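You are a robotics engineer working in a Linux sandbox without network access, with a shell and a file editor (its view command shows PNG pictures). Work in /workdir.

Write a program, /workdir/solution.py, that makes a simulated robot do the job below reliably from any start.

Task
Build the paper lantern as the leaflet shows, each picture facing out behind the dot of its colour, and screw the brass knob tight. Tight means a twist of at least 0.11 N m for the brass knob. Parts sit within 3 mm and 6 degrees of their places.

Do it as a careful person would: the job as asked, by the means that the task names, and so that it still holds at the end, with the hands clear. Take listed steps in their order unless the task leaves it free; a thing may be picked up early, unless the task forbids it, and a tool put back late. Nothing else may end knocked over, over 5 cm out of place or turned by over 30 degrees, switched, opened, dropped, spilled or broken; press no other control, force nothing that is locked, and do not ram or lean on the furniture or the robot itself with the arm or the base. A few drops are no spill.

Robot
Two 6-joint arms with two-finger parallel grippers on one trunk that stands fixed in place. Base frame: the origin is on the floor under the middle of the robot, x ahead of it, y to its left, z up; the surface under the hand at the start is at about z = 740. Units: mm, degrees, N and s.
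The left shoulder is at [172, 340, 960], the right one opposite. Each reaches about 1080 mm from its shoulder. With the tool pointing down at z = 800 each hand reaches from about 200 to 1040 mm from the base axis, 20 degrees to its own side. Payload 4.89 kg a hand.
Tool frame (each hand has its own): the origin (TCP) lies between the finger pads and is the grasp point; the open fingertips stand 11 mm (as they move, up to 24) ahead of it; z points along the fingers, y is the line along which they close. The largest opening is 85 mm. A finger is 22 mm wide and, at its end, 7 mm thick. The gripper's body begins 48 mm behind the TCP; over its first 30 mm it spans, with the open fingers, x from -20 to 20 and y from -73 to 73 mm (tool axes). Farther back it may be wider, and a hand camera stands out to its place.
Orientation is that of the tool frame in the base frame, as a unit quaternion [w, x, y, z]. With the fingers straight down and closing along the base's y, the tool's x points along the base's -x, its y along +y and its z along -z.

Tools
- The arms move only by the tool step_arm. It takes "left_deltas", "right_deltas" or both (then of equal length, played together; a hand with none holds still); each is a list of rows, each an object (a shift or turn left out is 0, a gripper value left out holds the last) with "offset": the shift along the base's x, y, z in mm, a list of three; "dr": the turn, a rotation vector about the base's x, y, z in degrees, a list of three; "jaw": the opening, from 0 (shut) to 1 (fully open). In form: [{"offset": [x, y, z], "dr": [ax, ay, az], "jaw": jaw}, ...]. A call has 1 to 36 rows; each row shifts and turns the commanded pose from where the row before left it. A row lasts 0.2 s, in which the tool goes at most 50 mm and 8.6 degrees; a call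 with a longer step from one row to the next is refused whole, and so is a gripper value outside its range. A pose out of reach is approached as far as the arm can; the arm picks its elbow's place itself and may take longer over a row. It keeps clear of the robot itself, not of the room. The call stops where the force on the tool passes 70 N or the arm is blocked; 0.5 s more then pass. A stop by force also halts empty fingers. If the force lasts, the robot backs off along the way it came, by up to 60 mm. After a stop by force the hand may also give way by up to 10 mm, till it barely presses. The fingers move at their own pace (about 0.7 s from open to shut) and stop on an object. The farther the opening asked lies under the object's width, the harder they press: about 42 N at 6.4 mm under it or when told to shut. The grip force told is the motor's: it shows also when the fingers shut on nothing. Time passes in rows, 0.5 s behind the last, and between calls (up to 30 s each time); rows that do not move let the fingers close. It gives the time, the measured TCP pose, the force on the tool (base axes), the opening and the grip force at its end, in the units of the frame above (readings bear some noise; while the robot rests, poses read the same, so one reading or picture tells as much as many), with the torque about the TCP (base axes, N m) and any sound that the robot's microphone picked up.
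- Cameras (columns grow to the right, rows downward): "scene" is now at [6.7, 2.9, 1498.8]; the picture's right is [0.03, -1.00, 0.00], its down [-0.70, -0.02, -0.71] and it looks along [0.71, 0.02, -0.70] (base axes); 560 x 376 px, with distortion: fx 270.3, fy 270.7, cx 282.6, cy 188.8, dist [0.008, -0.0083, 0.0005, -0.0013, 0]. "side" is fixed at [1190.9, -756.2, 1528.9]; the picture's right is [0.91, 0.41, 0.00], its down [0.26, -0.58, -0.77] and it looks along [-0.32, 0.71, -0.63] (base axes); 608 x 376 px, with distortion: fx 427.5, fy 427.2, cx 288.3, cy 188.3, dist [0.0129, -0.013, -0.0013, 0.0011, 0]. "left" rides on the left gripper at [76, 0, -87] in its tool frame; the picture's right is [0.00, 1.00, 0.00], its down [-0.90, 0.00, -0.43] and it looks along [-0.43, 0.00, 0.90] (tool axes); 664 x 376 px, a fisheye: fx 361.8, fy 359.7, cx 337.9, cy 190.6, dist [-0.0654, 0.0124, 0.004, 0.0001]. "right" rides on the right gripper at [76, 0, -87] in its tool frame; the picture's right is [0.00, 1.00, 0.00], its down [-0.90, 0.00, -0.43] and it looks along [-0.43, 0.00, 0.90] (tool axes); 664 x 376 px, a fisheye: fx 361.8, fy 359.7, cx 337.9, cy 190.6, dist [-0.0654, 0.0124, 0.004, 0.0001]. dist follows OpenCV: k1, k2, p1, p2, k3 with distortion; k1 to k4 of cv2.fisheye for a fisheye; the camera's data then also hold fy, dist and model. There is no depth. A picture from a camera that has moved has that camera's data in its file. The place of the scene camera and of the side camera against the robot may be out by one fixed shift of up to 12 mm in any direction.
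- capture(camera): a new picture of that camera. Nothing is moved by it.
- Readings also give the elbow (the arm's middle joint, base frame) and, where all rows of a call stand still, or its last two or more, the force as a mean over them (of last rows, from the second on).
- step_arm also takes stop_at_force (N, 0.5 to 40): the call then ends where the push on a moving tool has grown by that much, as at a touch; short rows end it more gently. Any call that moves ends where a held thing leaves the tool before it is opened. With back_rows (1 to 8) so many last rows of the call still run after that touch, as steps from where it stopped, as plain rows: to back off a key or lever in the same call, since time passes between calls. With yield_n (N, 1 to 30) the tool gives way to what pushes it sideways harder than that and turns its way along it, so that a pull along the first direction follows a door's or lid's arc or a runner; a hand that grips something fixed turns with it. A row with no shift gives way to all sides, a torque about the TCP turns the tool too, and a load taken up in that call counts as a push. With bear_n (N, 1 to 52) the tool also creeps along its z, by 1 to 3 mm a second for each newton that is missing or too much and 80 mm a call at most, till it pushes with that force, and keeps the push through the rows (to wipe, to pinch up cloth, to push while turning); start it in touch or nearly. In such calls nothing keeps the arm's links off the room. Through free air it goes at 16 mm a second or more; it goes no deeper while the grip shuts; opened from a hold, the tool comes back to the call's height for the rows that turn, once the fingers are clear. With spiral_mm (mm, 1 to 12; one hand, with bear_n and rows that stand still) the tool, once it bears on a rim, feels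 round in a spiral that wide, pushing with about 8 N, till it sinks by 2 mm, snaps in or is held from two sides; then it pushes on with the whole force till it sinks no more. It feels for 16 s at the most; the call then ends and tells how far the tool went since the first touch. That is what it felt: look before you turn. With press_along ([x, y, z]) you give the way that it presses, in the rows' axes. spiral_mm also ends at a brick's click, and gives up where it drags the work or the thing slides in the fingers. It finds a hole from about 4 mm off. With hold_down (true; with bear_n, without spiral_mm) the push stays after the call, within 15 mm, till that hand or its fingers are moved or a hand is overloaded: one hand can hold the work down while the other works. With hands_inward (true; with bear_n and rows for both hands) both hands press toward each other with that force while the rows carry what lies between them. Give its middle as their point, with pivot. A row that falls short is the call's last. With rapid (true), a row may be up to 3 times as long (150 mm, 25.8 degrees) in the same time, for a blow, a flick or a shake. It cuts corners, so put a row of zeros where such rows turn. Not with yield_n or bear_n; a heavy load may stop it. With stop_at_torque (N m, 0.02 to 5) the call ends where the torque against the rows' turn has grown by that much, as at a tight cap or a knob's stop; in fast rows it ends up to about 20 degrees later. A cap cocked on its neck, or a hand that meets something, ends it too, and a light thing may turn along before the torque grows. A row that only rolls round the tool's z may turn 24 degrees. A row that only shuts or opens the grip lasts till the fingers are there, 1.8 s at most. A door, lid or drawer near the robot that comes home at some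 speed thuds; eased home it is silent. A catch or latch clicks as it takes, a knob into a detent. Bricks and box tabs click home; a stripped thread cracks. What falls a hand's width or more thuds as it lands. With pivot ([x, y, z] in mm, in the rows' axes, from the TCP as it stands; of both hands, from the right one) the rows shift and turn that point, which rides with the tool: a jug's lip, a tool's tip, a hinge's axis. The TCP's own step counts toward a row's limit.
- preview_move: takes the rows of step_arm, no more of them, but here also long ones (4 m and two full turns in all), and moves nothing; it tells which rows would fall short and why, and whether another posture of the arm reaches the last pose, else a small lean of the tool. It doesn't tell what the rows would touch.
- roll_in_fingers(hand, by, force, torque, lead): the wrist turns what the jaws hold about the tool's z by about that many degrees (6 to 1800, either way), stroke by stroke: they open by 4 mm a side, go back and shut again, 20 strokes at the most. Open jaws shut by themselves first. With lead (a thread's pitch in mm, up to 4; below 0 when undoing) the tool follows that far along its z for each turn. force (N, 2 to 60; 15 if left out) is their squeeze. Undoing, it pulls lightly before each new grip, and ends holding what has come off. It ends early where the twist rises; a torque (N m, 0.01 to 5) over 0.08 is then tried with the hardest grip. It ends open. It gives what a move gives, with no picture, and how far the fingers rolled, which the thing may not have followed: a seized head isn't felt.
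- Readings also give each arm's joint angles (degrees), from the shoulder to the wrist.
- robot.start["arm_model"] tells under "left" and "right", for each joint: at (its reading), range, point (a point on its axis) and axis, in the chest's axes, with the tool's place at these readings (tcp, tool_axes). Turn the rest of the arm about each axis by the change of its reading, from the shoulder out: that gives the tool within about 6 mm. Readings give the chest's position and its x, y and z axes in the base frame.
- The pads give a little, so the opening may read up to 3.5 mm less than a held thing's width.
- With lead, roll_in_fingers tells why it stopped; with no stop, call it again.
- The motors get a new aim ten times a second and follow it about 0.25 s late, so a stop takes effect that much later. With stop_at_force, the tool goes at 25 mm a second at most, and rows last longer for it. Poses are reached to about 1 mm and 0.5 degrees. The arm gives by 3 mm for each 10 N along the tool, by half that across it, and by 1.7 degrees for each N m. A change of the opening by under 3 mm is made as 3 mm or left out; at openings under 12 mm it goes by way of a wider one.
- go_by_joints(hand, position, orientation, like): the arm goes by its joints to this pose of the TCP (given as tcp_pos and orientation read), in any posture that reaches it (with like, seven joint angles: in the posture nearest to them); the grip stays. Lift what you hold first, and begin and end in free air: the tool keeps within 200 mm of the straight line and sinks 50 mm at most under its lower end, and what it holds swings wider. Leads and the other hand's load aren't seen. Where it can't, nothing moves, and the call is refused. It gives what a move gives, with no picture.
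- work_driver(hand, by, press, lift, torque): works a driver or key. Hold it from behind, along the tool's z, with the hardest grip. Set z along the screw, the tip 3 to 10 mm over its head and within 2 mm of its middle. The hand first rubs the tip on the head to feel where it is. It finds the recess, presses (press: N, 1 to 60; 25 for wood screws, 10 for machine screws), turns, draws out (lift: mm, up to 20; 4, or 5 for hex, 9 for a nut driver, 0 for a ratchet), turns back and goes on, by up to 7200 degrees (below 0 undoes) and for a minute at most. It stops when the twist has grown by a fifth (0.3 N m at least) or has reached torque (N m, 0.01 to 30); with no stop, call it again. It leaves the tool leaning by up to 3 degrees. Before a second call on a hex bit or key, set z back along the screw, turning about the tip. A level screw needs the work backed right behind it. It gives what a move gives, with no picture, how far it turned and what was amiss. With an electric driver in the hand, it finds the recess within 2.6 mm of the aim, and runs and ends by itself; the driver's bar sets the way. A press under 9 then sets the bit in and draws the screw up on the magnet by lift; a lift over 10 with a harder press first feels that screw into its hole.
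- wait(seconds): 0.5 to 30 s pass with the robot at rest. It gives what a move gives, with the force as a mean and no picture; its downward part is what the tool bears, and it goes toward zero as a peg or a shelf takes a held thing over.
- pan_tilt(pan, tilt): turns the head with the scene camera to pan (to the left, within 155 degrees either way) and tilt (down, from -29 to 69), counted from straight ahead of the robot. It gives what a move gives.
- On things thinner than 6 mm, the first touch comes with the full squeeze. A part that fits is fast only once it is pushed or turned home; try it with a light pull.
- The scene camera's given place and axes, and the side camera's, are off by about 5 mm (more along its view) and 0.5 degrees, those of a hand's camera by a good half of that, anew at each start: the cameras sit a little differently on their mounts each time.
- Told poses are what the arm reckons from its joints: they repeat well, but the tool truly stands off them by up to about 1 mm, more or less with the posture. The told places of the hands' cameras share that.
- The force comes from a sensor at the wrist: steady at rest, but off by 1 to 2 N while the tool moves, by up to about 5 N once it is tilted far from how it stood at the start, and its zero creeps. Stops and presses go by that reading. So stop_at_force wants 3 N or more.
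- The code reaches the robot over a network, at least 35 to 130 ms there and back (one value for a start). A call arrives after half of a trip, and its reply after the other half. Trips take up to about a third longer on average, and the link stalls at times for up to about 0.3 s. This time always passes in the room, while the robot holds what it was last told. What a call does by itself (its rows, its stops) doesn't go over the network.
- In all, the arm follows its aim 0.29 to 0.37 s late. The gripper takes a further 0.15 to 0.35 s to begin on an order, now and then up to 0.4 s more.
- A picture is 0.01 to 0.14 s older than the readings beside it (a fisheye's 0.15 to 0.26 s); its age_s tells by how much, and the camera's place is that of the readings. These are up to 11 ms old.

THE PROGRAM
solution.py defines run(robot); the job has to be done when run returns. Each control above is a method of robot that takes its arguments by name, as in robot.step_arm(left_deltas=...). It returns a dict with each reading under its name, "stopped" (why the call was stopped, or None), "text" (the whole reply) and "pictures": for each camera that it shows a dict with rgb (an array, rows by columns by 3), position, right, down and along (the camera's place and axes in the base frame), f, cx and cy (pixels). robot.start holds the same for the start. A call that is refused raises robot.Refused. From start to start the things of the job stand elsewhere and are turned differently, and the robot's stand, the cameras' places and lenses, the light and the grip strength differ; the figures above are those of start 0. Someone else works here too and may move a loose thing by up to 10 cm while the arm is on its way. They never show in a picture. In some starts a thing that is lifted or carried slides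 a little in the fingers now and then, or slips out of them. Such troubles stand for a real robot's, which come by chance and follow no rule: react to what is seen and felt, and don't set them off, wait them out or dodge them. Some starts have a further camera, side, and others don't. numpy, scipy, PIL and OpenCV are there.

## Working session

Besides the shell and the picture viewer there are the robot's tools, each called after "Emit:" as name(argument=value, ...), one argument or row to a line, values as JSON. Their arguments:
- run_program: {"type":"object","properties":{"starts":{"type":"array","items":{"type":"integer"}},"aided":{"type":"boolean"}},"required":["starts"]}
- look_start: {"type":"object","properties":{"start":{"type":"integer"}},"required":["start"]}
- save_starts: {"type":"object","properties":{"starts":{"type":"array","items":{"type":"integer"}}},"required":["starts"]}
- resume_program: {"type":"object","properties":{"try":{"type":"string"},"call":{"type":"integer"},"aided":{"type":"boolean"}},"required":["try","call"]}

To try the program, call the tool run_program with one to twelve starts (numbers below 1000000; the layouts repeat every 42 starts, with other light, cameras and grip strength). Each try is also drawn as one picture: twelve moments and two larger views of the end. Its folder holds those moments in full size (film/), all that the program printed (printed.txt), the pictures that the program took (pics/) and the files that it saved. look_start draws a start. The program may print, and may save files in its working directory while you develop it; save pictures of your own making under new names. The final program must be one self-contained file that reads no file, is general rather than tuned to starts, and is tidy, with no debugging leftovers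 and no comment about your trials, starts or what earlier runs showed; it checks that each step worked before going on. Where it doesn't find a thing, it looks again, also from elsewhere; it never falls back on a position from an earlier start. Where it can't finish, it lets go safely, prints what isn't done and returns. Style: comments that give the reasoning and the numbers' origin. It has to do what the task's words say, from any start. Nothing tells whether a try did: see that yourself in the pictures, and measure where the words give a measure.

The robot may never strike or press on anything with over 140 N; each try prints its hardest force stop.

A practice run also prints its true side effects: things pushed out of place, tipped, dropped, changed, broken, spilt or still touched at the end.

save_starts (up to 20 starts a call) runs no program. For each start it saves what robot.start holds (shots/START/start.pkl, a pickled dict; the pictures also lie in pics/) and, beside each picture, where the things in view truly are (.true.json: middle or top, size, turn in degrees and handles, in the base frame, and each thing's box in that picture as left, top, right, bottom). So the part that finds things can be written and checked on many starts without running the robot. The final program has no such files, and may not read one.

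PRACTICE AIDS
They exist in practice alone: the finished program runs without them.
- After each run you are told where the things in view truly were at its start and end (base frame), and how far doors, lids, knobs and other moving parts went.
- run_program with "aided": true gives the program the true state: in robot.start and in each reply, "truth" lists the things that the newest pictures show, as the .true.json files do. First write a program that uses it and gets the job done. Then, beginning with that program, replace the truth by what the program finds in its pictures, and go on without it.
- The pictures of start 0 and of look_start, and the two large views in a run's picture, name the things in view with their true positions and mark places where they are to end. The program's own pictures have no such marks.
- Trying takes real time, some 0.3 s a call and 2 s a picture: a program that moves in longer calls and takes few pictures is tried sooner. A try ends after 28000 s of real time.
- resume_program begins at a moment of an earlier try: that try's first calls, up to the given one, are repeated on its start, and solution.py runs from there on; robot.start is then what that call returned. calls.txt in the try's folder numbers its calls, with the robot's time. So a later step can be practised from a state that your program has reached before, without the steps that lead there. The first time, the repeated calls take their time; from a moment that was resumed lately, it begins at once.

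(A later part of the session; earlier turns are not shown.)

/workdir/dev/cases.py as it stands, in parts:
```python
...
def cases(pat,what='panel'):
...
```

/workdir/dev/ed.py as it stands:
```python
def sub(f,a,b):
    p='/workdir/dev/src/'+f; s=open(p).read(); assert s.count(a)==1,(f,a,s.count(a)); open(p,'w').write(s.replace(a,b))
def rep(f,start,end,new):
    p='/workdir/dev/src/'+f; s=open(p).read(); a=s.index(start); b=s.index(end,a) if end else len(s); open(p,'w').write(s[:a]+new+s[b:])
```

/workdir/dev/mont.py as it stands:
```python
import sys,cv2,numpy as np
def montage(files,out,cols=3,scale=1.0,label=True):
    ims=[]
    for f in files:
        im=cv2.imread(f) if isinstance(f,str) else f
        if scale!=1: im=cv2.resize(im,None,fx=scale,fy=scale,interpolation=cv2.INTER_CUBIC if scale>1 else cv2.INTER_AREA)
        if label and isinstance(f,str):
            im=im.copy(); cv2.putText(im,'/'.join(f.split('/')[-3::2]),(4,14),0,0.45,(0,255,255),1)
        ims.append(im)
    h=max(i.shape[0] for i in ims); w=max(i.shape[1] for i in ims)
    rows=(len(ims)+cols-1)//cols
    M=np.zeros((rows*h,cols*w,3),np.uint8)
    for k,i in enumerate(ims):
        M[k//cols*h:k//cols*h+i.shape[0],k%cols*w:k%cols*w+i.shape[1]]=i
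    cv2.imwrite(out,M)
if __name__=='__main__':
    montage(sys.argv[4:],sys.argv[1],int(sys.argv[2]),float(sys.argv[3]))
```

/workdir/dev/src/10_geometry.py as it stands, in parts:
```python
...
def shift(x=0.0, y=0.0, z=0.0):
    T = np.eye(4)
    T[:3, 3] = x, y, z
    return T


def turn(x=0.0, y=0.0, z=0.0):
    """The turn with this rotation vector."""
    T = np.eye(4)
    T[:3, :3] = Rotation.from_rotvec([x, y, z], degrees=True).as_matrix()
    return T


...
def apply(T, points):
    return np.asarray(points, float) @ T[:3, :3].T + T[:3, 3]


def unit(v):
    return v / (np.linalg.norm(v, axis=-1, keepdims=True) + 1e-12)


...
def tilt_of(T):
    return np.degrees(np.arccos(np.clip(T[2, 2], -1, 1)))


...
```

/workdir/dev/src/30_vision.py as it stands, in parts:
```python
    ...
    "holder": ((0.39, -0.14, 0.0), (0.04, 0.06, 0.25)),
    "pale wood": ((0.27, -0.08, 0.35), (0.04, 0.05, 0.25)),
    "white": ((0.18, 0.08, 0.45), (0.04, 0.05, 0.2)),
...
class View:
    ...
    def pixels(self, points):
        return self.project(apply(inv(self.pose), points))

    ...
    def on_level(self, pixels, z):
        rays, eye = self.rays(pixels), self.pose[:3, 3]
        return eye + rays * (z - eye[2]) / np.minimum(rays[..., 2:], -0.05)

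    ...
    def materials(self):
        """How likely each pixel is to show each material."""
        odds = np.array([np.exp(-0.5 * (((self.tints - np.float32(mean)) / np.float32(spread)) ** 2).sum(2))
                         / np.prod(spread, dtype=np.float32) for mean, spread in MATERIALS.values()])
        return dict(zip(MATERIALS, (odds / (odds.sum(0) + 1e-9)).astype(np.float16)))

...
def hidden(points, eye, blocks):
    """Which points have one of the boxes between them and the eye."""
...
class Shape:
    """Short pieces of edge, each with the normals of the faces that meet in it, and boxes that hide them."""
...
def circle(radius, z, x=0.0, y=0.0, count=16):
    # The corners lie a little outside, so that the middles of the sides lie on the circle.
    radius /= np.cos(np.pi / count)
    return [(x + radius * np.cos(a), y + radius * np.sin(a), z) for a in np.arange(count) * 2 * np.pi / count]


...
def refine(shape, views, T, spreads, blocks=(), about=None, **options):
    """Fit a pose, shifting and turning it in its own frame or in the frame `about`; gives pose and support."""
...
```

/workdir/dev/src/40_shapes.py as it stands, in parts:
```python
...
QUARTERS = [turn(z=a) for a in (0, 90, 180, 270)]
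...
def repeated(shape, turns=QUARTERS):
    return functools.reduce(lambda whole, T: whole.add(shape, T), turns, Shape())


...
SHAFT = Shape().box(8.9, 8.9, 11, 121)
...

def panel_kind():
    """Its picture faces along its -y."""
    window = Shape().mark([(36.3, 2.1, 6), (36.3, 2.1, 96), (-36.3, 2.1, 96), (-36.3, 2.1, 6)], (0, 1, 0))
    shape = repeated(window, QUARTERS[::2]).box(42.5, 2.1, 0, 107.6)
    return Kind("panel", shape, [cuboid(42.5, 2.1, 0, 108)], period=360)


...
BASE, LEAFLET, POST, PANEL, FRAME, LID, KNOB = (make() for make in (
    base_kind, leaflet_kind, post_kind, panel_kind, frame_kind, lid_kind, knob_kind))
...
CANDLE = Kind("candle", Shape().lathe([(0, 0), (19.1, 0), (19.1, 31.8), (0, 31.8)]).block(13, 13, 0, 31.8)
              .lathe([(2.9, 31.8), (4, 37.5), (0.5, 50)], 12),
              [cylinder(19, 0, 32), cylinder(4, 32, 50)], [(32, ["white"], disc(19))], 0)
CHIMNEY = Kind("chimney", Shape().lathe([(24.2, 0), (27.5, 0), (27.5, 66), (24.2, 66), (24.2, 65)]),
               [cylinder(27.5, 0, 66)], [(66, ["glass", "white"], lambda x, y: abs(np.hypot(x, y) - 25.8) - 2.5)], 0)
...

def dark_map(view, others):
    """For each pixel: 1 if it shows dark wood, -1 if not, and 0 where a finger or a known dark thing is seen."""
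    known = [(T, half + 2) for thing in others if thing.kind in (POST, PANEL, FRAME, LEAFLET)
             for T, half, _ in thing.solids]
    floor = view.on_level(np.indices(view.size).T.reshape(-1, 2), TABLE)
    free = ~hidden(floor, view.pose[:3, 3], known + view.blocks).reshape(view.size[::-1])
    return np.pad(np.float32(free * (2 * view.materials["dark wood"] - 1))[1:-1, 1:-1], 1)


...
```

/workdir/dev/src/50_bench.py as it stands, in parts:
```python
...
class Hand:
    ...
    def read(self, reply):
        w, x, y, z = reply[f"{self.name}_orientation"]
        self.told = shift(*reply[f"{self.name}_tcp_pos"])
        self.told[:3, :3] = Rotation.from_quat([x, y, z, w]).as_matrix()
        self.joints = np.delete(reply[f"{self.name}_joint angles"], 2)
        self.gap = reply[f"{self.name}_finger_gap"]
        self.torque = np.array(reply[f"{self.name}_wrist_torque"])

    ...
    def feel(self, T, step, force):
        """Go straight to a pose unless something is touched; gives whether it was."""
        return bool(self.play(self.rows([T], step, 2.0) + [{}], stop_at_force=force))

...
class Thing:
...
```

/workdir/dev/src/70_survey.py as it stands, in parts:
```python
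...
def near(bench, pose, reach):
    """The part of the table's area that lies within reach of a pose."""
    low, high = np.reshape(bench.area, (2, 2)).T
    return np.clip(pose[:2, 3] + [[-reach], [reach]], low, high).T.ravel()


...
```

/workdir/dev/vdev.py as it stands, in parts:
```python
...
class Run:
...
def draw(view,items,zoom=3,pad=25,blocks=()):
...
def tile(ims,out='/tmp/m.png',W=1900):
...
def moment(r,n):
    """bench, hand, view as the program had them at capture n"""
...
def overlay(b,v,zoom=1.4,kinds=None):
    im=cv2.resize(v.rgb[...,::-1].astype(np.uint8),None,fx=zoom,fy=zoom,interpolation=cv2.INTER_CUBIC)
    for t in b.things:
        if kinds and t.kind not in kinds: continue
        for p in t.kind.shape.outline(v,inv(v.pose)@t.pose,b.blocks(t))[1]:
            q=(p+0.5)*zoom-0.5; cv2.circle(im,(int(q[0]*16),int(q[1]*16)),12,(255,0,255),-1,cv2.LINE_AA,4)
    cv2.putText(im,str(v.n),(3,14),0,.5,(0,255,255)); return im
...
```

View /tmp/m.png

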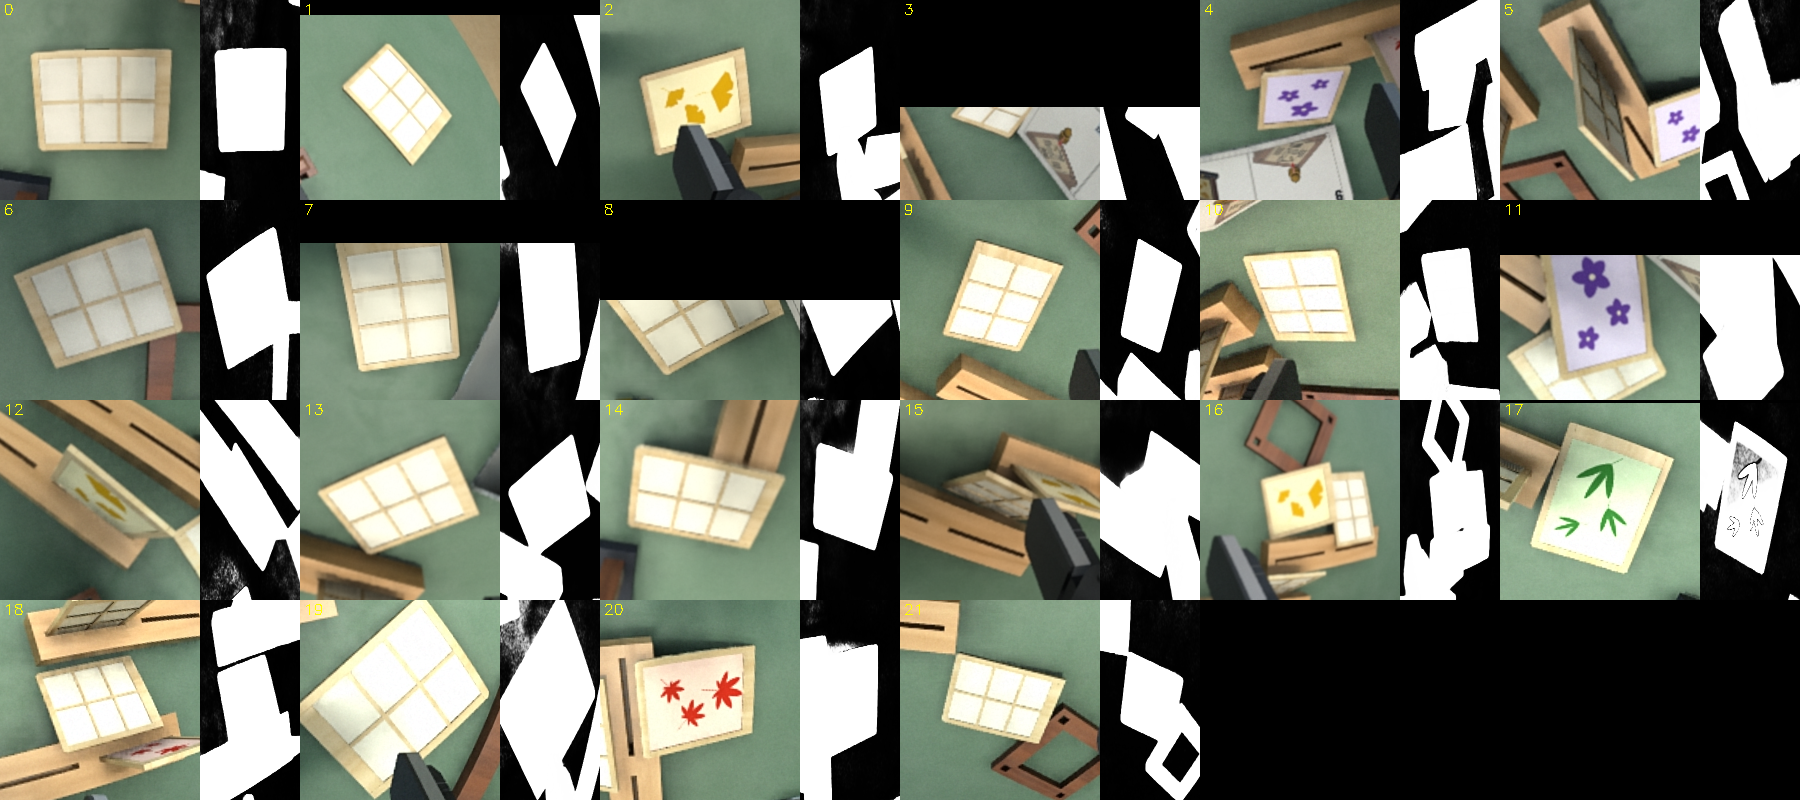

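```bash
cd /workdir/dev; cat t_fallen.py | head -40; cat > /tmp/e3.py <<'P'
from ed import *
rep('40_shapes.py','def dark_map(',None,'''def telltale(view, likelihood, others):
    """For each pixel, from -1 to 1, how likely it shows what is sought; 0 where a finger or one of the others is."""
    known = [(T, half + 2) for thing in others for T, half, _ in thing.solids]
    floor = view.on_level(np.indices(view.size).T.reshape(-1, 2), TABLE)
    free = ~hidden(floor, view.pose[:3, 3], known + view.blocks).reshape(view.size[::-1])
    return np.pad(np.float32(free * (2 * likelihood - 1))[1:-1, 1:-1], 1)


def likely_pose(views, maps, area, probes, weights):
    """The pose, leaning anyhow, at which the maps' weighted values at the probing points sum highest, and that sum."""
    def values(points):
        total = 0
        for view, signs in zip(views, maps):
            u, v = np.moveaxis(np.clip(view.pixels(points) + 0.5, 0, view.size - 1).astype(int), -1, 0)
            total = total + signs[v, u]
        return np.where(points[..., 2] > TABLE, total, -len(views))

    grid = np.mgrid[area[0]:area[1]:6, area[2]:area[3]:6, TABLE + 5:TABLE + 140:6].reshape(3, -1).T
    # Three points give a pose: two ends and a side. Threes of the likeliest points are tried, then
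    # again and again those near the best of them.
    rng = np.random.default_rng(0)
    threes = grid[np.argsort(-values(grid))[rng.integers(600, size=(3, 3000))]]
    for spread in (14, 12, 9, 6, 4, 3, 2, 1.5, 1):
        middles, z = (threes[0] + threes[1]) / 2, unit(threes[1] - threes[0])
        y = unit(np.cross(z, threes[2] - middles))
        axes = np.stack([np.cross(y, z), y, z], 1)
        scores = values(middles[:, None] + probes @ axes) @ weights
        best = np.argsort(-scores)[:40]
        threes = (middles[:, None] + [(0, 0, -55), (0, 0, 55), (55, 0, 0)] @ axes)[np.repeat(best, 25)]
        threes = threes.transpose(1, 0, 2) + rng.normal(0, spread, (3, 1000, 3))
    pose = shift(*middles[best[0]])
    pose[:3, :3] = axes[best[0]].T
    return pose, scores.max()


def find_post(views, others, area):
    """Like find, for a fallen post: the bar that looks darkest from all sides. Which end is which is left open."""
    dark = [thing for thing in others if thing.kind in (POST, PANEL, FRAME, LEAFLET)]
    maps = [telltale(view, view.materials["dark wood"], dark) for view in views]
    shaft = [point for z in range(-55, 56, 11) for point in circle(5.7, z, count=4)]
    middle, colour = likely_pose(views, maps, area, shaft + [(0, 0, z) for z in (-70, -62, 62, 70)],
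                                 [1 / len(shaft)] * len(shaft) + [-0.1, 0.1, 0.1, -0.1])  # it ends at 65
    blocks = [block for thing in others for block in thing.blocks]
    pose, support = max((refine(SHAFT, views, middle @ turn(z=roll) @ shift(z=-66), [3, 3, 5, 3, 3, 10], blocks, middle,
                                reaches=(5, 4, 3, 2, 1.5)) for roll in range(0, 90, 15)), key=lambda fit: fit[1])
    # As in its resting pose, the face at -x is to be the upper one. Two pictures have to agree on the colour.
    return min((pose @ T for T in QUARTERS), key=lambda T: T[2, 0]), (support - 0.3) * min(colour / 2, 1)


def find_panel(views, others, area):
    """Like find_post, for a panel: the oblong that is no known thing and has the table round it."""
    maps = [telltale(view, 1 - view.materials["table"], others) for view in views]
    face = np.mgrid[-1:1:5j, 0:1, -1:1:6j].reshape(3, -1).T
    rim = face[abs(face).max(1) == 1]
    middle, colour = likely_pose(views, maps, area, np.r_[face * (40, 0, 51), rim * (47, 0, 58)],
                                 [1 / len(face)] * len(face) + [-0.7 / len(rim)] * len(rim))
    blocks = [block for thing in others for block in thing.blocks]
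    pose, support = refine(RIM, views, middle @ shift(z=-54), [3, 3, 3, 3, 3, 3], blocks, middle,
                           reaches=(6, 5, 4, 3, 2, 1.5))
    return min((pose @ T for T in QUARTERS[::2]), key=lambda T: T[2, 1]), (support - 0.3) * min(colour / 2, 1)
''')
sub('40_shapes.py','''def panel_kind():''','''RIM = Shape().box(42.5, 2.1, 0, 107.6)


def panel_kind():''')
sub('40_shapes.py','''repeated(window, QUARTERS[::2]).box(42.5, 2.1, 0, 107.6)''','''repeated(window, QUARTERS[::2]).add(RIM, np.eye(4))''')
P
./py /tmp/e3.py; cat > t_fp.py <<'P'
exec(open('/workdir/dev/cases.py').read())
ims=[]; lost={}
_lp=likely_pose
def likely_pose(*a):
    global C; r=_lp(*a); C=r[1]; return r
for r,name,b,t,views,tr in cases(sys.argv[1]):
    others=[o for o in b.things if o is not t and o.pose[0,3]<1500]+[o for k,o in lost.items() if k[0]==r.name and k[1]!=name and [x for x in b.things if x.name==k[1]][0].pose[0,3]>1500]
    out=[]
    for k in range(2,len(views)+1):
        t0=time.time(); pose,s=find_panel(views[:k],others,near(b,t.pose,260)); d=apply(pose,(0,0,54))-tr['centre']
        out.append('%d: %.2f c%.1f d%.0f t%.0f'%(k,s,C,np.linalg.norm(d),tilt_of(pose)))
    print(len(ims),r.name[-4:],name[:3],'tilt',tr['tilt'],' | '.join(out),'%.1fs'%(time.time()-t0))
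    if np.linalg.norm(d)<15: lost[r.name,name]=Thing(PANEL,pose)
    v=min(views,key=lambda v:np.linalg.norm(v.pixels(np.array(tr['centre']))-v.centre*[1,.8])); im=draw(v,[(RIM,pose)],1.2,15); cv2.putText(im,str(len(ims)),(3,14),0,.5,(0,255,255)); ims.append(im[:260,:300])
tile(ims,W=1700)
P
./py t_fp.py '035_*'
```

```text
src=open('/workdir/dev/t_plan.py').read(); exec(src[:src.index('OUT=[]')])
rng=np.random.default_rng(int(sys.argv[2])); what=sys.argv[1]
for s in range(int(sys.argv[2]),42,4):
    b,dots=world(s); base=b.all(BASE)[0]; posts=b.all(POST)
    if what=='post':
        for k in (CANDLE,CHIMNEY): b.all(k)[0].rest_in(Place(base.pose@shift(z=17.5),8,(base,)))
        socks=sorted(sockets_of(base),key=lambda p:-p.pose[0,3]); n=rng.integers(4)
        for p,k in zip(posts[:n],socks): p.rest_in(k)
        t=posts[n]; K=FALLEN_POST; seat=socks[n]
    else:
        t=b.all(globals()[what])[0]; K=t.kind.forms[-1]; seat=Place(base.pose@shift(z=17.5),8,(base,))
    room=b.room(b.hands[0],t,floor=0)
    while True:
        T=standing(*(base.pose[:2,3]+rng.normal([0,100],[90,130])),TABLE,rng.uniform(0,360))@K.rest
        if room.clearance(filling(K,T)[None])[0]>1: break
    t.kind=K; t.pose=T; t.place=Place(T,0,()); out=[]; t0=time.time()
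    for _ in range(4):
        p=choose(b,t,seat)
        if not p.hand: out.append('NONE'); break
        out.append('%s %.1f %s%s'%(p.hand.name,p.cost,p.goal[:3,3].round(),'up' if tilt_of(p.goal)<45 else 'flat')); t.rest_in(p.place._replace(pose=p.goal))
        if tilt_of(p.goal)<45: break
    print(s,apply(T,(0,0,66 if what=='post' else 20)).round(),'yaw %.0f'%yaw_of(T@inv(K.rest)),out,'%.0fs'%(time.time()-t0))
0 1176 pur tilt 90 2: 0.57 c3.4 d1 t89 | 3: 0.54 c5.0 d1 t91 1.4s
1 1176 red tilt 90 2: 0.58 c2.8 d7 t90 | 3: 0.62 c4.8 d1 t89 | 4: 0.59 c6.5 d1 t89 1.7s
2 1176 yel tilt 90 2: -0.10 c2.2 d41 t94 | 3: 0.26 c3.0 d6 t88 1.2s
3 1177 gre tilt 90 2: -0.03 c1.5 d65 t129 | 3: -0.08 c1.6 d71 t135 | 4: 0.03 c2.6 d61 t93 1.9s
4 1177 pur tilt 105 2: 0.03 c2.1 d27 t125 | 3: 0.02 c3.2 d28 t51 | 4: -0.02 c4.2 d15 t92 1.4s
5 1177 red tilt 11 2: 0.03 c2.2 d102 t44 | 3: -0.01 c2.8 d109 t89 1.0s
6 1177 yel tilt 96 2: 0.65 c3.0 d1 t95 | 3: 0.57 c4.3 d1 t86 1.2s
7 1178 gre tilt 90 2: 0.59 c3.0 d1 t90 | 3: 0.55 c4.5 d1 t90 1.3s
8 1178 pur tilt 90 2: 0.05 c2.3 d43 t34 | 3: -0.05 c2.8 d26 t87 | 4: 0.44 c4.1 d1 t90 1.7s
9 1178 yel tilt 90 2: 0.64 c3.4 d1 t90 | 3: 0.67 c5.0 d1 t90 1.3s
10 1179 gre tilt 90 2: 0.65 c3.3 d1 t90 | 3: 0.60 c5.0 d1 t89 | 4: 0.62 c6.6 d1 t91 1.8s
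11 1179 pur tilt 92 2: -0.03 c1.9 d21 t41 | 3: -0.08 c2.8 d27 t146 1.2s
12 1179 yel tilt 16 2: -0.14 c1.7 d296 t53 | 3: -0.08 c3.3 d142 t147 1.3s
13 1180 gre tilt 90 2: 0.56 c3.3 d1 t90 | 3: 0.57 c4.8 d1 t90 1.3s
14 1180 pur tilt 89 2: 0.07 c2.3 d36 t124 | 3: 0.41 c4.1 d1 t90 1.1s
15 1180 red tilt 28 2: 0.07 c2.4 d149 t56 | 3: 0.19 c2.5 d131 t145 1.0s
16 1180 yel tilt 75 2: -0.13 c1.5 d367 t125 | 3: -0.14 c1.5 d307 t100 | 4: -0.03 c2.5 d49 t144 1.2s
17 1181 gre tilt 90 2: 0.66 c2.9 d1 t89 | 3: 0.63 c4.5 d0 t90 1.3s
18 1181 pur tilt 90 2: -0.01 c2.4 d24 t94 | 3: -0.00 c2.7 d19 t96 1.3s
19 1181 red tilt 90 2: 0.18 c2.7 d33 t70 | 3: 0.48 c4.4 d1 t89 1.3s
20 1181 red tilt 108 2: -0.04 c2.3 d32 t27 | 3: 0.12 c3.6 d22 t89 1.3s
21 1181 yel tilt 85 2: 0.28 c2.7 d182 t89 | 3: 0.29 c3.3 d182 t89 1.2s
```

```bash
cd /workdir/dev; cat > /tmp/c1.py <<'P'
exec(open('/workdir/dev/cases.py').read())
ims=[]
for i,(r,name,b,t,views,tr) in enumerate(cases('035_*')):
  if i in (4,5,11,12,14,15,16,18,20):
   others=[o for o in b.things if o is not t and o.kind.name in('panel','leaflet','lid','candle','chimney')]
   for v in sorted(views,key=lambda v:np.linalg.norm(v.pixels(np.array(tr['centre']))-v.centre*[1,.8]))[:2]:
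    p=v.pixels(np.array(tr['centre'])).astype(int)
    L=sum(v.materials[k].astype(float) for k in('pale wood','white','glass','other'))
    im=np.pad(v.rgb[...,::-1],((400,400),(400,400),(0,0))).astype(np.uint8); m=np.pad(np.uint8(127*(1+np.clip(telltale(v,L,others),-1,1))),400); p=np.clip(p,-300,700)+400
    a=im[p[1]-90:p[1]+90,p[0]-90:p[0]+90]; c=cv2.cvtColor(m[p[1]-90:p[1]+90,p[0]-90:p[0]+90],cv2.COLOR_GRAY2BGR)
    o=np.hstack([a,c]).copy(); cv2.putText(o,str(i),(3,14),0,.5,(0,255,255)); ims.append(o)
tile(ims,W=1450)
P
./py /tmp/c1.py
```

```text
(no output)
```

View /tmp/m.png

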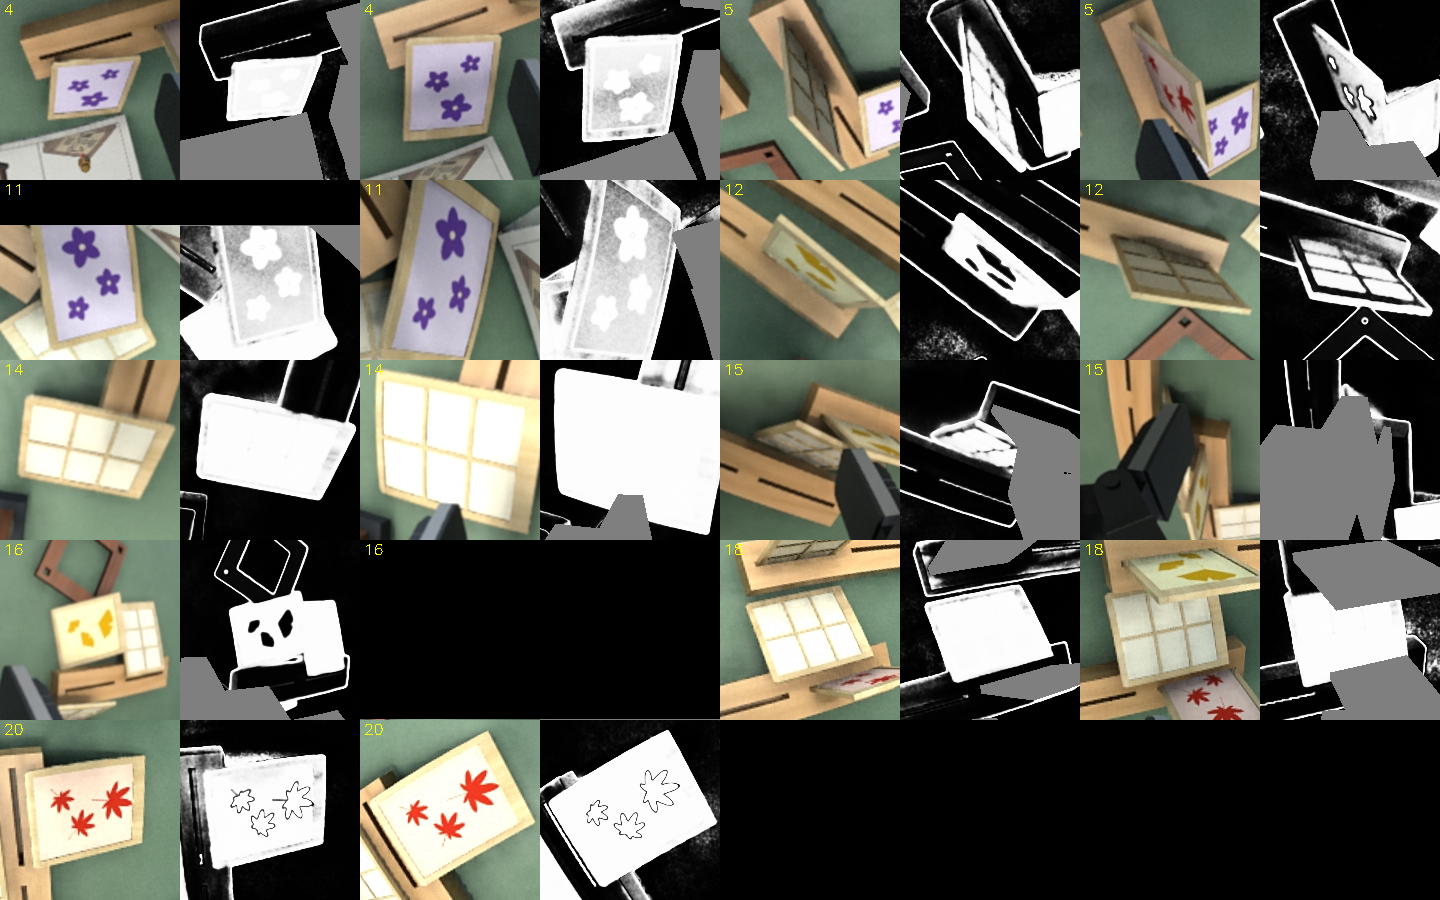

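```bash
cd /workdir/dev; cat > /tmp/e4.py <<'P'
from ed import *
sub('40_shapes.py','''    """Like find_post, for a panel: the oblong that is no known thing and has the table round it."""
    maps = [telltale(view, 1 - view.materials["table"], others) for view in views]
''','''    """Like find_post, for a panel: the pale or many-coloured oblong with darker things round it."""
    pale = [thing for thing in others if thing.kind.upright in (PANEL, LID, CANDLE, CHIMNEY, LEAFLET)]
    maps = [telltale(view, 1 - sum(view.materials[name] for name in ("table", "slate", "dark wood", "holder")), pale)
            for view in views]
''')
P
./py /tmp/e4.py; ./py t_fp.py '035_*'
```

```text
0 1176 pur tilt 90 2: 0.57 c3.3 d1 t89 | 3: 0.54 c5.0 d1 t91 1.2s
1 1176 red tilt 90 2: 0.58 c3.1 d3 t90 | 3: 0.62 c4.8 d1 t89 | 4: 0.59 c6.5 d1 t89 1.4s
2 1176 yel tilt 90 2: 0.54 c3.1 d2 t89 | 3: 0.28 c3.3 d2 t91 0.9s
3 1177 gre tilt 90 2: -0.05 c1.5 d74 t135 | 3: -0.04 c1.7 d74 t43 | 4: -0.03 c2.7 d72 t45 1.3s
4 1177 pur tilt 105 2: 0.02 c2.1 d40 t135 | 3: 0.01 c3.2 d48 t30 | 4: 0.25 c4.9 d3 t111 1.1s
5 1177 red tilt 11 2: 0.29 c1.8 d8 t108 | 3: 0.21 c2.7 d5 t167 0.9s
6 1177 yel tilt 96 2: 0.66 c3.3 d1 t95 | 3: 0.57 c4.8 d1 t86 1.0s
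7 1178 gre tilt 90 2: 0.59 c3.1 d1 t90 | 3: 0.56 c4.5 d1 t90 1.1s
8 1178 pur tilt 90 2: 0.30 c2.4 d9 t93 | 3: -0.01 c3.0 d32 t88 | 4: 0.52 c4.5 d2 t89 1.1s
9 1178 yel tilt 90 2: 0.64 c3.4 d1 t90 | 3: 0.67 c5.0 d1 t90 1.0s
10 1179 gre tilt 90 2: 0.64 c3.3 d1 t90 | 3: 0.60 c5.0 d1 t91 | 4: 0.62 c6.6 d1 t89 1.5s
11 1179 pur tilt 92 2: -0.03 c1.7 d22 t143 | 3: -0.07 c2.7 d25 t34 0.8s
12 1179 yel tilt 16 2: -0.08 c2.3 d140 t150 | 3: -0.05 c3.3 d139 t33 0.9s
13 1180 gre tilt 90 2: 0.57 c3.3 d1 t90 | 3: 0.57 c4.9 d1 t90 0.8s
14 1180 pur tilt 89 2: 0.36 c3.1 d1 t90 | 3: 0.41 c4.5 d1 t90 0.8s
15 1180 red tilt 28 2: 0.42 c2.6 d168 t109 | 3: 0.44 c2.7 d172 t72 0.9s
16 1180 yel tilt 75 2: -0.18 c1.4 d301 t46 | 3: -0.17 c1.4 d307 t47 | 4: -0.07 c2.7 d59 t134 1.1s
17 1181 gre tilt 90 2: 0.66 c3.2 d1 t91 | 3: 0.63 c4.5 d0 t90 0.9s
18 1181 pur tilt 90 2: 0.39 c2.7 d3 t88 | 3: 0.00 c2.7 d16 t86 0.8s
19 1181 red tilt 90 2: 0.04 c2.5 d50 t148 | 3: 0.48 c4.4 d1 t89 0.8s
20 1181 red tilt 108 2: 0.51 c3.0 d1 t72 | 3: 0.54 c4.6 d1 t108 1.2s
21 1181 yel tilt 85 2: 0.44 c3.1 d2 t95 | 3: 0.47 c4.6 d0 t95 1.1s
```

```bash
cd /workdir/dev; cat > /tmp/c2.py <<'P'
exec(open('/workdir/dev/cases.py').read())
def make(schedule,n0=3000,top=600,pop=1000):
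  def lp(views, maps, area, probes, weights):
    def values(points):
        total = 0
        for view, signs in zip(views, maps):
            u, v = np.moveaxis(np.clip(view.pixels(points) + 0.5, 0, view.size - 1).astype(int), -1, 0)
            total = total + signs[v, u]
        return np.where(points[..., 2] > TABLE, total, -len(views))
    grid = np.mgrid[area[0]:area[1]:6, area[2]:area[3]:6, TABLE + 5:TABLE + 140:6].reshape(3, -1).T
    rng = np.random.default_rng(0)
    threes = grid[np.argsort(-values(grid))[rng.integers(top, size=(n0,1,3))]]
    for spread,keep,own in schedule:
        a,b,c=np.moveaxis(threes,2,0)
        middles, z = (a+b)/2, unit(b-a); y = unit(np.cross(z, c - middles))
        axes = np.stack([np.cross(y, z), y, z], -2)
        scores = values(middles[..., None,:] + probes @ axes) @ weights
        if own: scores=np.where(scores==scores.max(1,keepdims=True),scores,-9)
        best = np.unravel_index(np.argsort(-scores,None)[:keep],scores.shape)
        threes = (middles[best][:, None] + [(0, 0, -55), (0, 0, 55), (55, 0, 0)] @ axes[best])[:,None]+rng.normal(0,spread,(keep,pop//keep,3,3))*np.linspace(0,1.5,pop//keep)[:,None,None]
    pose = shift(*middles[best][0]); pose[:3, :3] = axes[best][0].T
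    global C; C=scores.max()
    return pose, scores.max()
  return lp
V={'A':make([(s,40,0) for s in (14,12,9,6,4,3,2,1.5,1)],top=2500),
 'B':make([(16,100,1),(14,100,1),(12,60,1),(10,40,1),(8,25,1),(7,15,1),(6,10,1),(5,8,1),(4,5,1),(3,3,1),(2,2,1),(1,1,1),(1,1,1)]),
 'C':make([(16,100,1),(14,100,1),(12,60,1),(10,40,1),(8,25,1),(7,15,1),(6,10,1),(5,8,1),(4,5,1),(3,3,1),(2,2,1),(1,1,1),(1,1,1)],top=2500)}
for i,(r,name,b,t,views,tr) in enumerate(cases('035_*')):
    if i not in (2,3,4,5,8,11,12,14,15,16,18,19,20): continue
    others=[o for o in b.things if o is not t and o.pose[0,3]<1500]; out=[]
    for k in range(2,len(views)+1):
      for n,likely_pose in V.items():
        pose,s=find_panel(views[:k],others,near(b,shift(*tr['centre']),100 if i in(5,11,12,15,16) else 200)); d=apply(pose,(0,0,54))-tr['centre']
        out.append('%.2f c%.1f d%-3.0f'%(s,C,np.linalg.norm(d)))
      out.append('|')
    print('%2d'%i,*out)
P
./py /tmp/c2.py
```

```text
 2 0.54 c3.1 d2   0.59 c3.1 d2   0.56 c3.1 d2   | 0.24 c3.0 d9   0.08 c2.8 d13  0.56 c3.2 d2   |
 3 -0.06 c1.5 d75  -0.07 c1.5 d73  -0.08 c1.5 d73  | -0.06 c1.7 d74  -0.08 c1.7 d82  -0.03 c1.7 d75  | -0.07 c2.7 d83  -0.07 c2.5 d78  -0.08 c2.4 d56  |
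 4 0.47 c2.1 d3   0.02 c2.2 d36  0.13 c2.3 d36  | 0.49 c3.9 d2   0.00 c3.1 d42  0.50 c3.8 d1   | 0.46 c5.0 d2   0.47 c5.1 d1   0.47 c4.9 d2   |
 5 0.03 c2.0 d88  -0.03 c2.1 d98  -0.02 c2.1 d99  | -0.04 c3.1 d112 -0.04 c3.0 d114 -0.05 c3.0 d107 |
 8 0.03 c2.4 d52  0.03 c2.5 d42  0.25 c2.7 d18  | 0.30 c3.3 d9   0.21 c3.2 d9   0.15 c2.9 d16  | 0.52 c4.5 d2   0.52 c4.6 d2   0.25 c4.2 d16  |
11 0.05 c2.5 d53  0.09 c2.6 d52  0.13 c2.7 d56  | 0.03 c3.6 d54  0.33 c3.7 d59  0.37 c3.7 d60  |
12 -0.06 c2.3 d114 0.03 c2.2 d115 -0.08 c2.3 d114 | 0.08 c3.3 d140 -0.11 c3.3 d115 -0.06 c3.5 d133 |
14 0.35 c3.2 d1   0.36 c3.2 d1   0.36 c3.2 d1   | 0.41 c4.5 d1   0.40 c4.6 d1   0.40 c4.6 d1   |
15 0.09 c2.3 d131 0.11 c2.6 d131 -0.02 c2.5 d136 | 0.10 c2.7 d131 0.16 c2.7 d125 0.10 c2.6 d128 |
16 -0.03 c0.8 d93  -0.05 c0.7 d79  -0.09 c0.7 d81  | 0.00 c1.7 d44  -0.05 c1.5 d61  0.07 c1.7 d50  | 0.17 c3.0 d57  0.02 c2.9 d54  0.03 c2.8 d52  |
18 0.23 c2.6 d10  0.01 c2.6 d188 0.48 c2.8 d192 | 0.57 c4.5 d192 0.57 c4.5 d192 0.55 c4.6 d192 |
19 0.49 c2.9 d1   0.51 c2.9 d1   0.41 c2.9 d4   | 0.49 c4.4 d1   0.47 c4.4 d1   0.49 c4.2 d1   |
20 0.51 c2.9 d2   0.59 c3.1 d116 0.49 c2.9 d1   | 0.53 c4.7 d1   0.54 c4.7 d1   0.53 c4.7 d1   |
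```

```bash
cd /workdir/dev; f=/workdir/runs/035_start1181/log.txt; n=$(grep -an 'choose red panel \[ 857' $f | cut -d: -f1); sed -n "$((n+8)),$((n+36))p" $f | sed -e 's/right_deltas=//' -e 's/stop_at_force/saf/' | cut -c1-150; f=/workdir/runs/035_start1180/log.txt; n=$(grep -an 'choose green panel \[ 411' $f | cut -d: -f1); echo; sed -n "$((n+10)),$((n+32))p" $f | sed -e 's/right_deltas=//' -e 's/stop_at_force/saf/' | cut -c1-150; f=/workdir/runs/035_start1178/log.txt; grep -a -B3 -m2 'did not get through' $f | cut -c1-170;  grep -a -B3 -m1 'no free way' $f | cut -c1-170
```

```text
#238 t=475  3 rows -> [883.8, -239.2, 766.4] F[1.5, -1.2, 1.0] T[0.12, 0.18, 0.09] gap 85.1/0.1  
#239 t=478  12 rows saf=3.0 -> [883.7, -239.1, 760.0] F[1.2, -1.1, 2.0] T[0.05, 0.11, 0.1] gap 85.1/0.1 stopped in row 9 (right hand): TOUCH 
#240 t=481  14 rows bear_n=3.0 press_along=[0, 0, -1] -> [875.8, -243.3, 755.4] F[1.5, -1.0, 2.2] T[0.05, 0.09, 0.1] gap 85.1/0.1  
#241 t=482  1 rows -> [875.9, -243.4, 755.8] F[1.0, -0.7, 2.3] T[-0.01, 0.12, 0.12] gap 84.8/19.1  
#242 t=486  14 rows saf=20 -> [876.1, -243.2, 817.5] F[1.2, -1.3, 1.0] T[0.11, 0.13, 0.07] gap 84.8/18.3  
      tip err (-0.6 1.0 0.0|0.1 0.3 0.0)
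#243 t=494  34 rows -> [644.2, -322.3, 883.3] F[-1.6, 0.0, 1.6] T[-0.04, -0.05, -0.11] gap 84.8/18.9  
#244 capture right
   grip red panel (-1.1 0.8 -13.1|-0.0 0.4 0.3) sup 0.80 0.75 T[red d[ -0.1   0.3 -12.9] yaw 84.0/-95 tilt 0/0.2]
   confirm panel holder (0.6 -0.6 0.0|0.0 0.0 -1.3) sup 0.60 T[panel d[ -1.4   1.  -14. ] yaw 84.0/83 tilt 0/0.0]
#245 t=497  10 rows saf=4.0 -> [643.7, -321.6, 840.5] F[-1.8, -0.3, 1.4] T[-0.01, -0.09, -0.06] gap 84.8/18.0  
      tip err (-0.5 0.1 -0.1|-0.2 0.2 0.1)
#246 t=498  4 rows saf=4.0 -> [643.7, -321.4, 838.5] F[-1.4, 0.2, 1.6] T[-0.05, -0.03, -0.14] gap 84.8/18.0  
      tip err (-0.0 0.1 -0.1|-0.2 -0.3 0.1)
#247 t=501  11 rows saf=4.0 -> [643.7, -321.5, 828.0] F[-2.5, 0.3, 1.7] T[-0.06, -0.11, -0.13] gap 84.8/18.7  
      tip err (-0.8 0.7 -0.4|0.4 0.4 0.0)
#248 t=503  18 rows saf=6.0 -> [643.3, -321.5, 824.7] F[-2.2, 0.6, 2.2] T[-0.1, -0.08, -0.17] gap 84.8/18.4 stopped in row 8 (right hand): TOUCH 
      tip err (-0.8 -0.3 12.8|0.3 -0.1 -0.8)
#249 t=505  14 rows saf=6.0 -> [643.0, -321.4, 824.6] F[-2.2, 0.4, 1.9] T[-0.08, -0.15, -0.16] gap 84.8/18.8 stopped in row 4 (right hand): TOUCH 
      tip err (-0.9 -0.3 12.7|0.6 -0.1 -0.8)
#250 t=506  1 rows -> [643.1, -321.4, 824.7] F[-1.6, 0.8, 1.9] T[-0.09, -0.02, -0.21] gap 85.1/0.0  
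#251 t=508  3 rows -> [635.4, -320.6, 824.3] F[-1.4, -0.2, 1.8] T[-0.01, -0.01, -0.09] gap 85.1/0.1  
#252 t=510  8 rows -> [635.5, -320.7, 892.2] F[-1.8, 0.5, 1.8] T[-0.08, -0.05, -0.18] gap 85.1/0.2  
#253 t=513  7 rows -> [562.9, -237.8, 892.8] F[-1.4, -0.3, 1.5] T[-0.02, -0.13, -0.04] gap 85.1/0.1  
#254 capture right
   picture [ 657.6 -323.3  746. ] -96 [  9. -11.] 1
== choose red panel [ 657.6 -323.3  746. ]  right lean 15 cost 1.2 SEAT 0.1s
#255 t=517  18 rows -> [657.7, -327.4, 914.9] F[0.4, -0.3, 0.7] T[0.0, 0.06, 0.02] gap 20.5/0.0  
#256 capture right

#213 t=471  11 rows saf=3.0 -> [445.0, -297.1, 759.6] F[1.2, -0.3, 0.8] T[0.13, 0.12, -0.05] gap 85.2/0.1 stopped in row 8 (right hand): TOUCH 
#214 t=475  15 rows bear_n=3.0 press_along=[0, 0, -1] -> [451.3, -304.1, 755.1] F[1.2, 0.6, 0.9] T[0.01, 0.12, -0.01] gap 85.2/0.0  
#215 t=476  1 rows -> [451.6, -303.8, 755.4] F[0.3, -0.1, 3.7] T[0.0, 0.08, -0.06] gap 84.9/16.9  
#216 t=480  14 rows saf=20 -> [451.2, -303.7, 816.4] F[1.2, 0.5, -0.1] T[-0.03, 0.14, -0.02] gap 84.9/16.9  
      tip err (-0.9 1.7 0.2|0.0 0.3 0.1)
#217 t=487  29 rows -> [678.6, -449.8, 883.5] F[-1.7, -2.1, -1.4] T[0.25, -0.35, 0.21] gap 84.9/16.4  
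#218 capture right
   grip green panel (-0.8 0.4 -0.1|-0.1 0.6 -0.1) sup 0.79 0.79 T[green d[-0.   0.6 -0.7] yaw 92.0/-88 tilt 0/0.5]
   confirm panel holder (-0.7 0.8 -0.0|0.0 0.0 0.3) sup 0.87 T[panel d[ -0.8  -0.1 -14. ] yaw 92.0/93 tilt 0/0.0]
#219 t=491  13 rows saf=4.0 -> [677.7, -450.8, 826.9] F[-2.1, -2.3, -1.6] T[0.26, -0.42, 0.23] gap 84.9/16.7  
      tip err (0.4 0.3 0.4|-0.1 -0.1 0.0)
#220 t=493  4 rows saf=4.0 -> [676.7, -450.6, 824.8] F[-1.9, -2.2, -1.2] T[0.24, -0.34, 0.22] gap 84.9/16.7  
      tip err (0.1 -0.6 0.3|-0.1 -0.1 0.0)
#221 t=495  12 rows saf=4.0 -> [677.2, -450.9, 819.8] F[-2.8, -2.5, -0.9] T[0.23, -0.32, 0.19] gap 84.9/16.8 stopped in row 10 (right hand): TOUCH 
      tip err (0.3 -0.0 5.3|0.0 0.0 0.1)
#222 t=497  3 rows -> [676.9, -450.5, 829.3] F[-2.1, -2.5, -1.5] T[0.27, -0.4, 0.24] gap 84.9/16.0  
#223 capture right
   grip green panel (0.3 0.6 -6.1|0.3 -0.0 -0.3) sup 0.73 0.73 T[green d[ 0.6  0.7 -6.9] yaw 93.0/-88 tilt 1/0.5]
   confirm panel holder (1.9 2.6 0.0|0.0 0.0 -0.2) sup 0.76 T[panel d[ -3.4   1.7 -14. ] yaw 92.0/92 tilt 0/0.0]
#224 t=498  2 rows saf=4.0 -> [674.9, -447.8, 832.3] F[-1.9, -2.5, -1.5] T[0.27, -0.38, 0.24] gap 84.9/16.5  
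      tip err (0.1 0.2 -0.4|-0.1 -0.0 0.4)
#225 t=500  3 rows saf=4.0 -> [674.8, -447.7, 831.5] F[-2.0, -2.6, -1.3] T[0.28, -0.37, 0.24] gap 84.9/16.9  
      tip err (-0.5 0.1 0.9|-0.0 0.5 -0.2)
```

```bash
cd /workdir/dev; cat > /tmp/c3.py <<'P'
exec(open('/workdir/dev/vdev.py').read())
ims=[]
for rn,n in (('035_start1181',244),('035_start1180',218),('035_start1180',223)):
    b,h,v=moment(Run(rn),n); ims.append(overlay(b,v,0.95))
tile(ims)
P
./py /tmp/c3.py; f=/workdir/runs/035_start1178/log.txt; grep -a -n -B3 -m2 'did not get' $f | cut -c1-170;  grep -a -n -B3 -m1 'no free' $f | cut -c1-170; grep -a -n '== choose green' $f | head -3
```

```text
284:== choose green panel [ 603.7 -345.6  746. ]  right lean 15 cost 1.2 SEAT 0.1s
315:== choose green panel [ 374.4 -264.4  742.1]  right lean -75 cost 6.3 [596.  250.  742.1] 3.8s
341:== choose green panel [ 374.4 -264.4  742.1]  right lean -75 cost 6.3 [596.  250.  742.1] 3.8s
```

View /tmp/m.png

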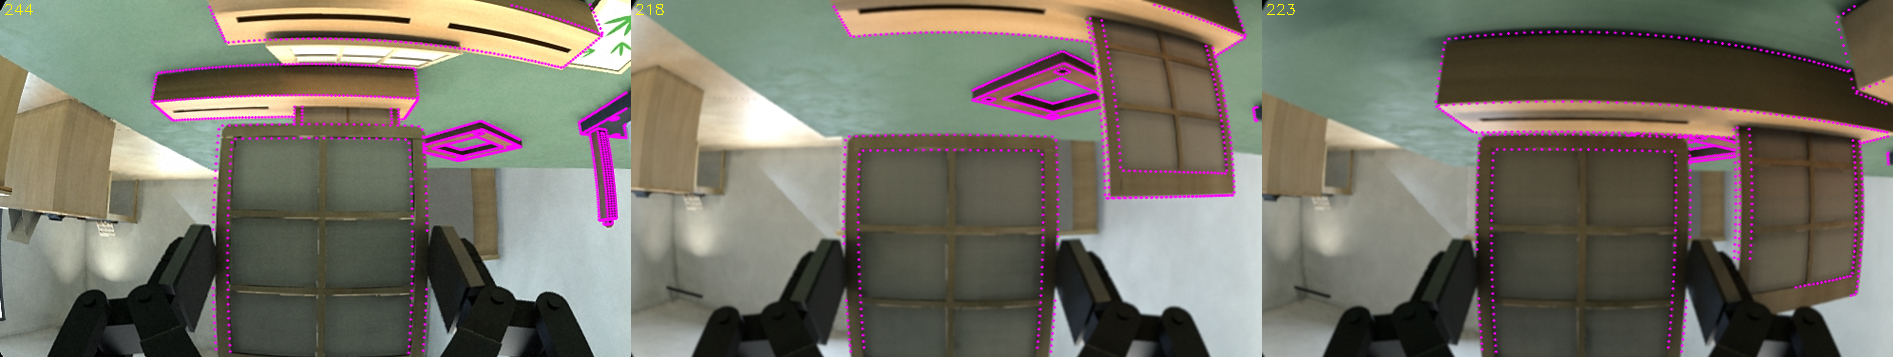

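```bash
cd /workdir/dev; f=/workdir/runs/035_start1178/log.txt; n=$(grep -an 'GAVE UP green' $f | cut -d: -f1); sed -n "$((n-3)),$((n+8))p" $f | sed -e 's/right_deltas=//' -e 's/stop_at_force/saf/' | cut -c1-190; sed -n 316,330p $f | grep -av 'tip err' | sed -e 's/right_deltas=//' -e 's/stop_at_force/saf/' | cut -c1-170
```

```text
#350 t=736  3 rows -> [328.2, -291.5, 762.0] F[0.4, -0.5, 0.2] T[0.09, 0.08, -0.07] gap 85.2/0.1  
#351 t=739  8 rows -> [328.3, -291.4, 824.4] F[0.6, -0.7, 0.4] T[0.13, 0.11, -0.07] gap 85.2/0.1  
   !! install Trouble the green panel could not be put in
GAVE UP green panel the green panel could not be put in T[green d[-1.4  1.1  0.1] yaw -60.0/120 tilt 90/90.0]
#352 t=740  left_deltas=1 rows -> [330.8, 429.4, 1130.6] F[-0.4, -0.2, -0.2] T[0.03, -0.08, 0.01] gap 31.2/0.1  
CHECKPOINT 352
== choose purple panel [ 508.1 -143.1  746. ]  right lean 15 cost 1.1 SEAT 0.2s
#353 t=743  27 rows -> [180.2, -378.5, 950.0] F[1.7, -1.6, 0.7] T[0.23, 0.16, -0.22] gap 20.0/0.0  
== choose purple panel [ 508.1 -143.1  746. ]  right lean 15 cost 1.1 SEAT 0.2s
#354 t=747  16 rows -> [508.2, -146.5, 915.2] F[0.2, -0.1, 0.2] T[0.01, 0.03, 0.02] gap 20.0/0.0  
#355 capture right
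   follow purple panel True moved (0.0 -0.1 0.0|-0.1 -0.0 0.0) off (-0.6 -0.1 0.0|-0.1 -0.0 -0.3) sup 0.85 0.87 T[purple d[ 0.1  0.2 -0.2] yaw 92.0/91 tilt 0/0.1]
#190 t=388  11 rows -> [326.5, -290.2, 817.0] F[0.5, -0.1, 0.0] T[0.02, 0.1, -0.03] gap 85.2/0.0  
#191 capture right
   confirm green panel (0.3 -0.0 -0.1|0.0 -0.1 -0.0) sup 0.90 T[green d[-0.5  0.3  0.1] yaw -60.0/120 tilt 90/90.0]
#192 t=390  3 rows -> [328.9, -290.0, 815.1] F[1.3, -0.4, 0.1] T[0.05, 0.21, -0.05] gap 85.2/0.0  
#193 t=393  12 rows saf=6.0 -> [327.6, -290.2, 762.1] F[1.2, -0.1, 0.8] T[0.03, 0.14, -0.03] gap 85.2/0.0  
#194 capture right
   confirm green panel (-0.0 0.0 0.0|-0.0 0.0 0.0) sup 0.93 T[green d[-0.5  0.3  0.1] yaw -60.0/120 tilt 90/90.0]
#195 t=395  3 rows -> [325.3, -286.5, 764.8] F[0.8, -0.8, 0.2] T[0.14, 0.11, -0.08] gap 85.2/0.2  
#196 t=397  12 rows saf=3.0 -> [325.5, -286.4, 758.1] F[0.8, -0.9, 1.2] T[0.16, 0.1, -0.1] gap 85.2/0.0 stopped in row 10 (right hand): TOUCH 
#197 t=401  15 rows bear_n=3.0 press_along=[0, 0, -1] -> [329.5, -294.8, 753.2] F[1.0, -0.8, 1.8] T[0.01, 0.16, -0.02] gap 85.2/0.2  
#198 t=403  1 rows -> [329.4, -294.5, 753.7] F[0.8, -0.1, 3.8] T[-0.03, -0.02, -0.03] gap 84.8/24.0  
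#199 t=406  14 rows saf=20 -> [329.7, -295.2, 814.9] F[0.8, -0.3, -0.3] T[0.05, 0.13, -0.08] gap 84.8/23.9  
#200 t=411  5 rows -> [327.0, -290.7, 817.3] F[0.8, -0.1, 0.9] T[0.04, 0.1, -0.04] gap 84.8/24.3  
#201 capture right
```

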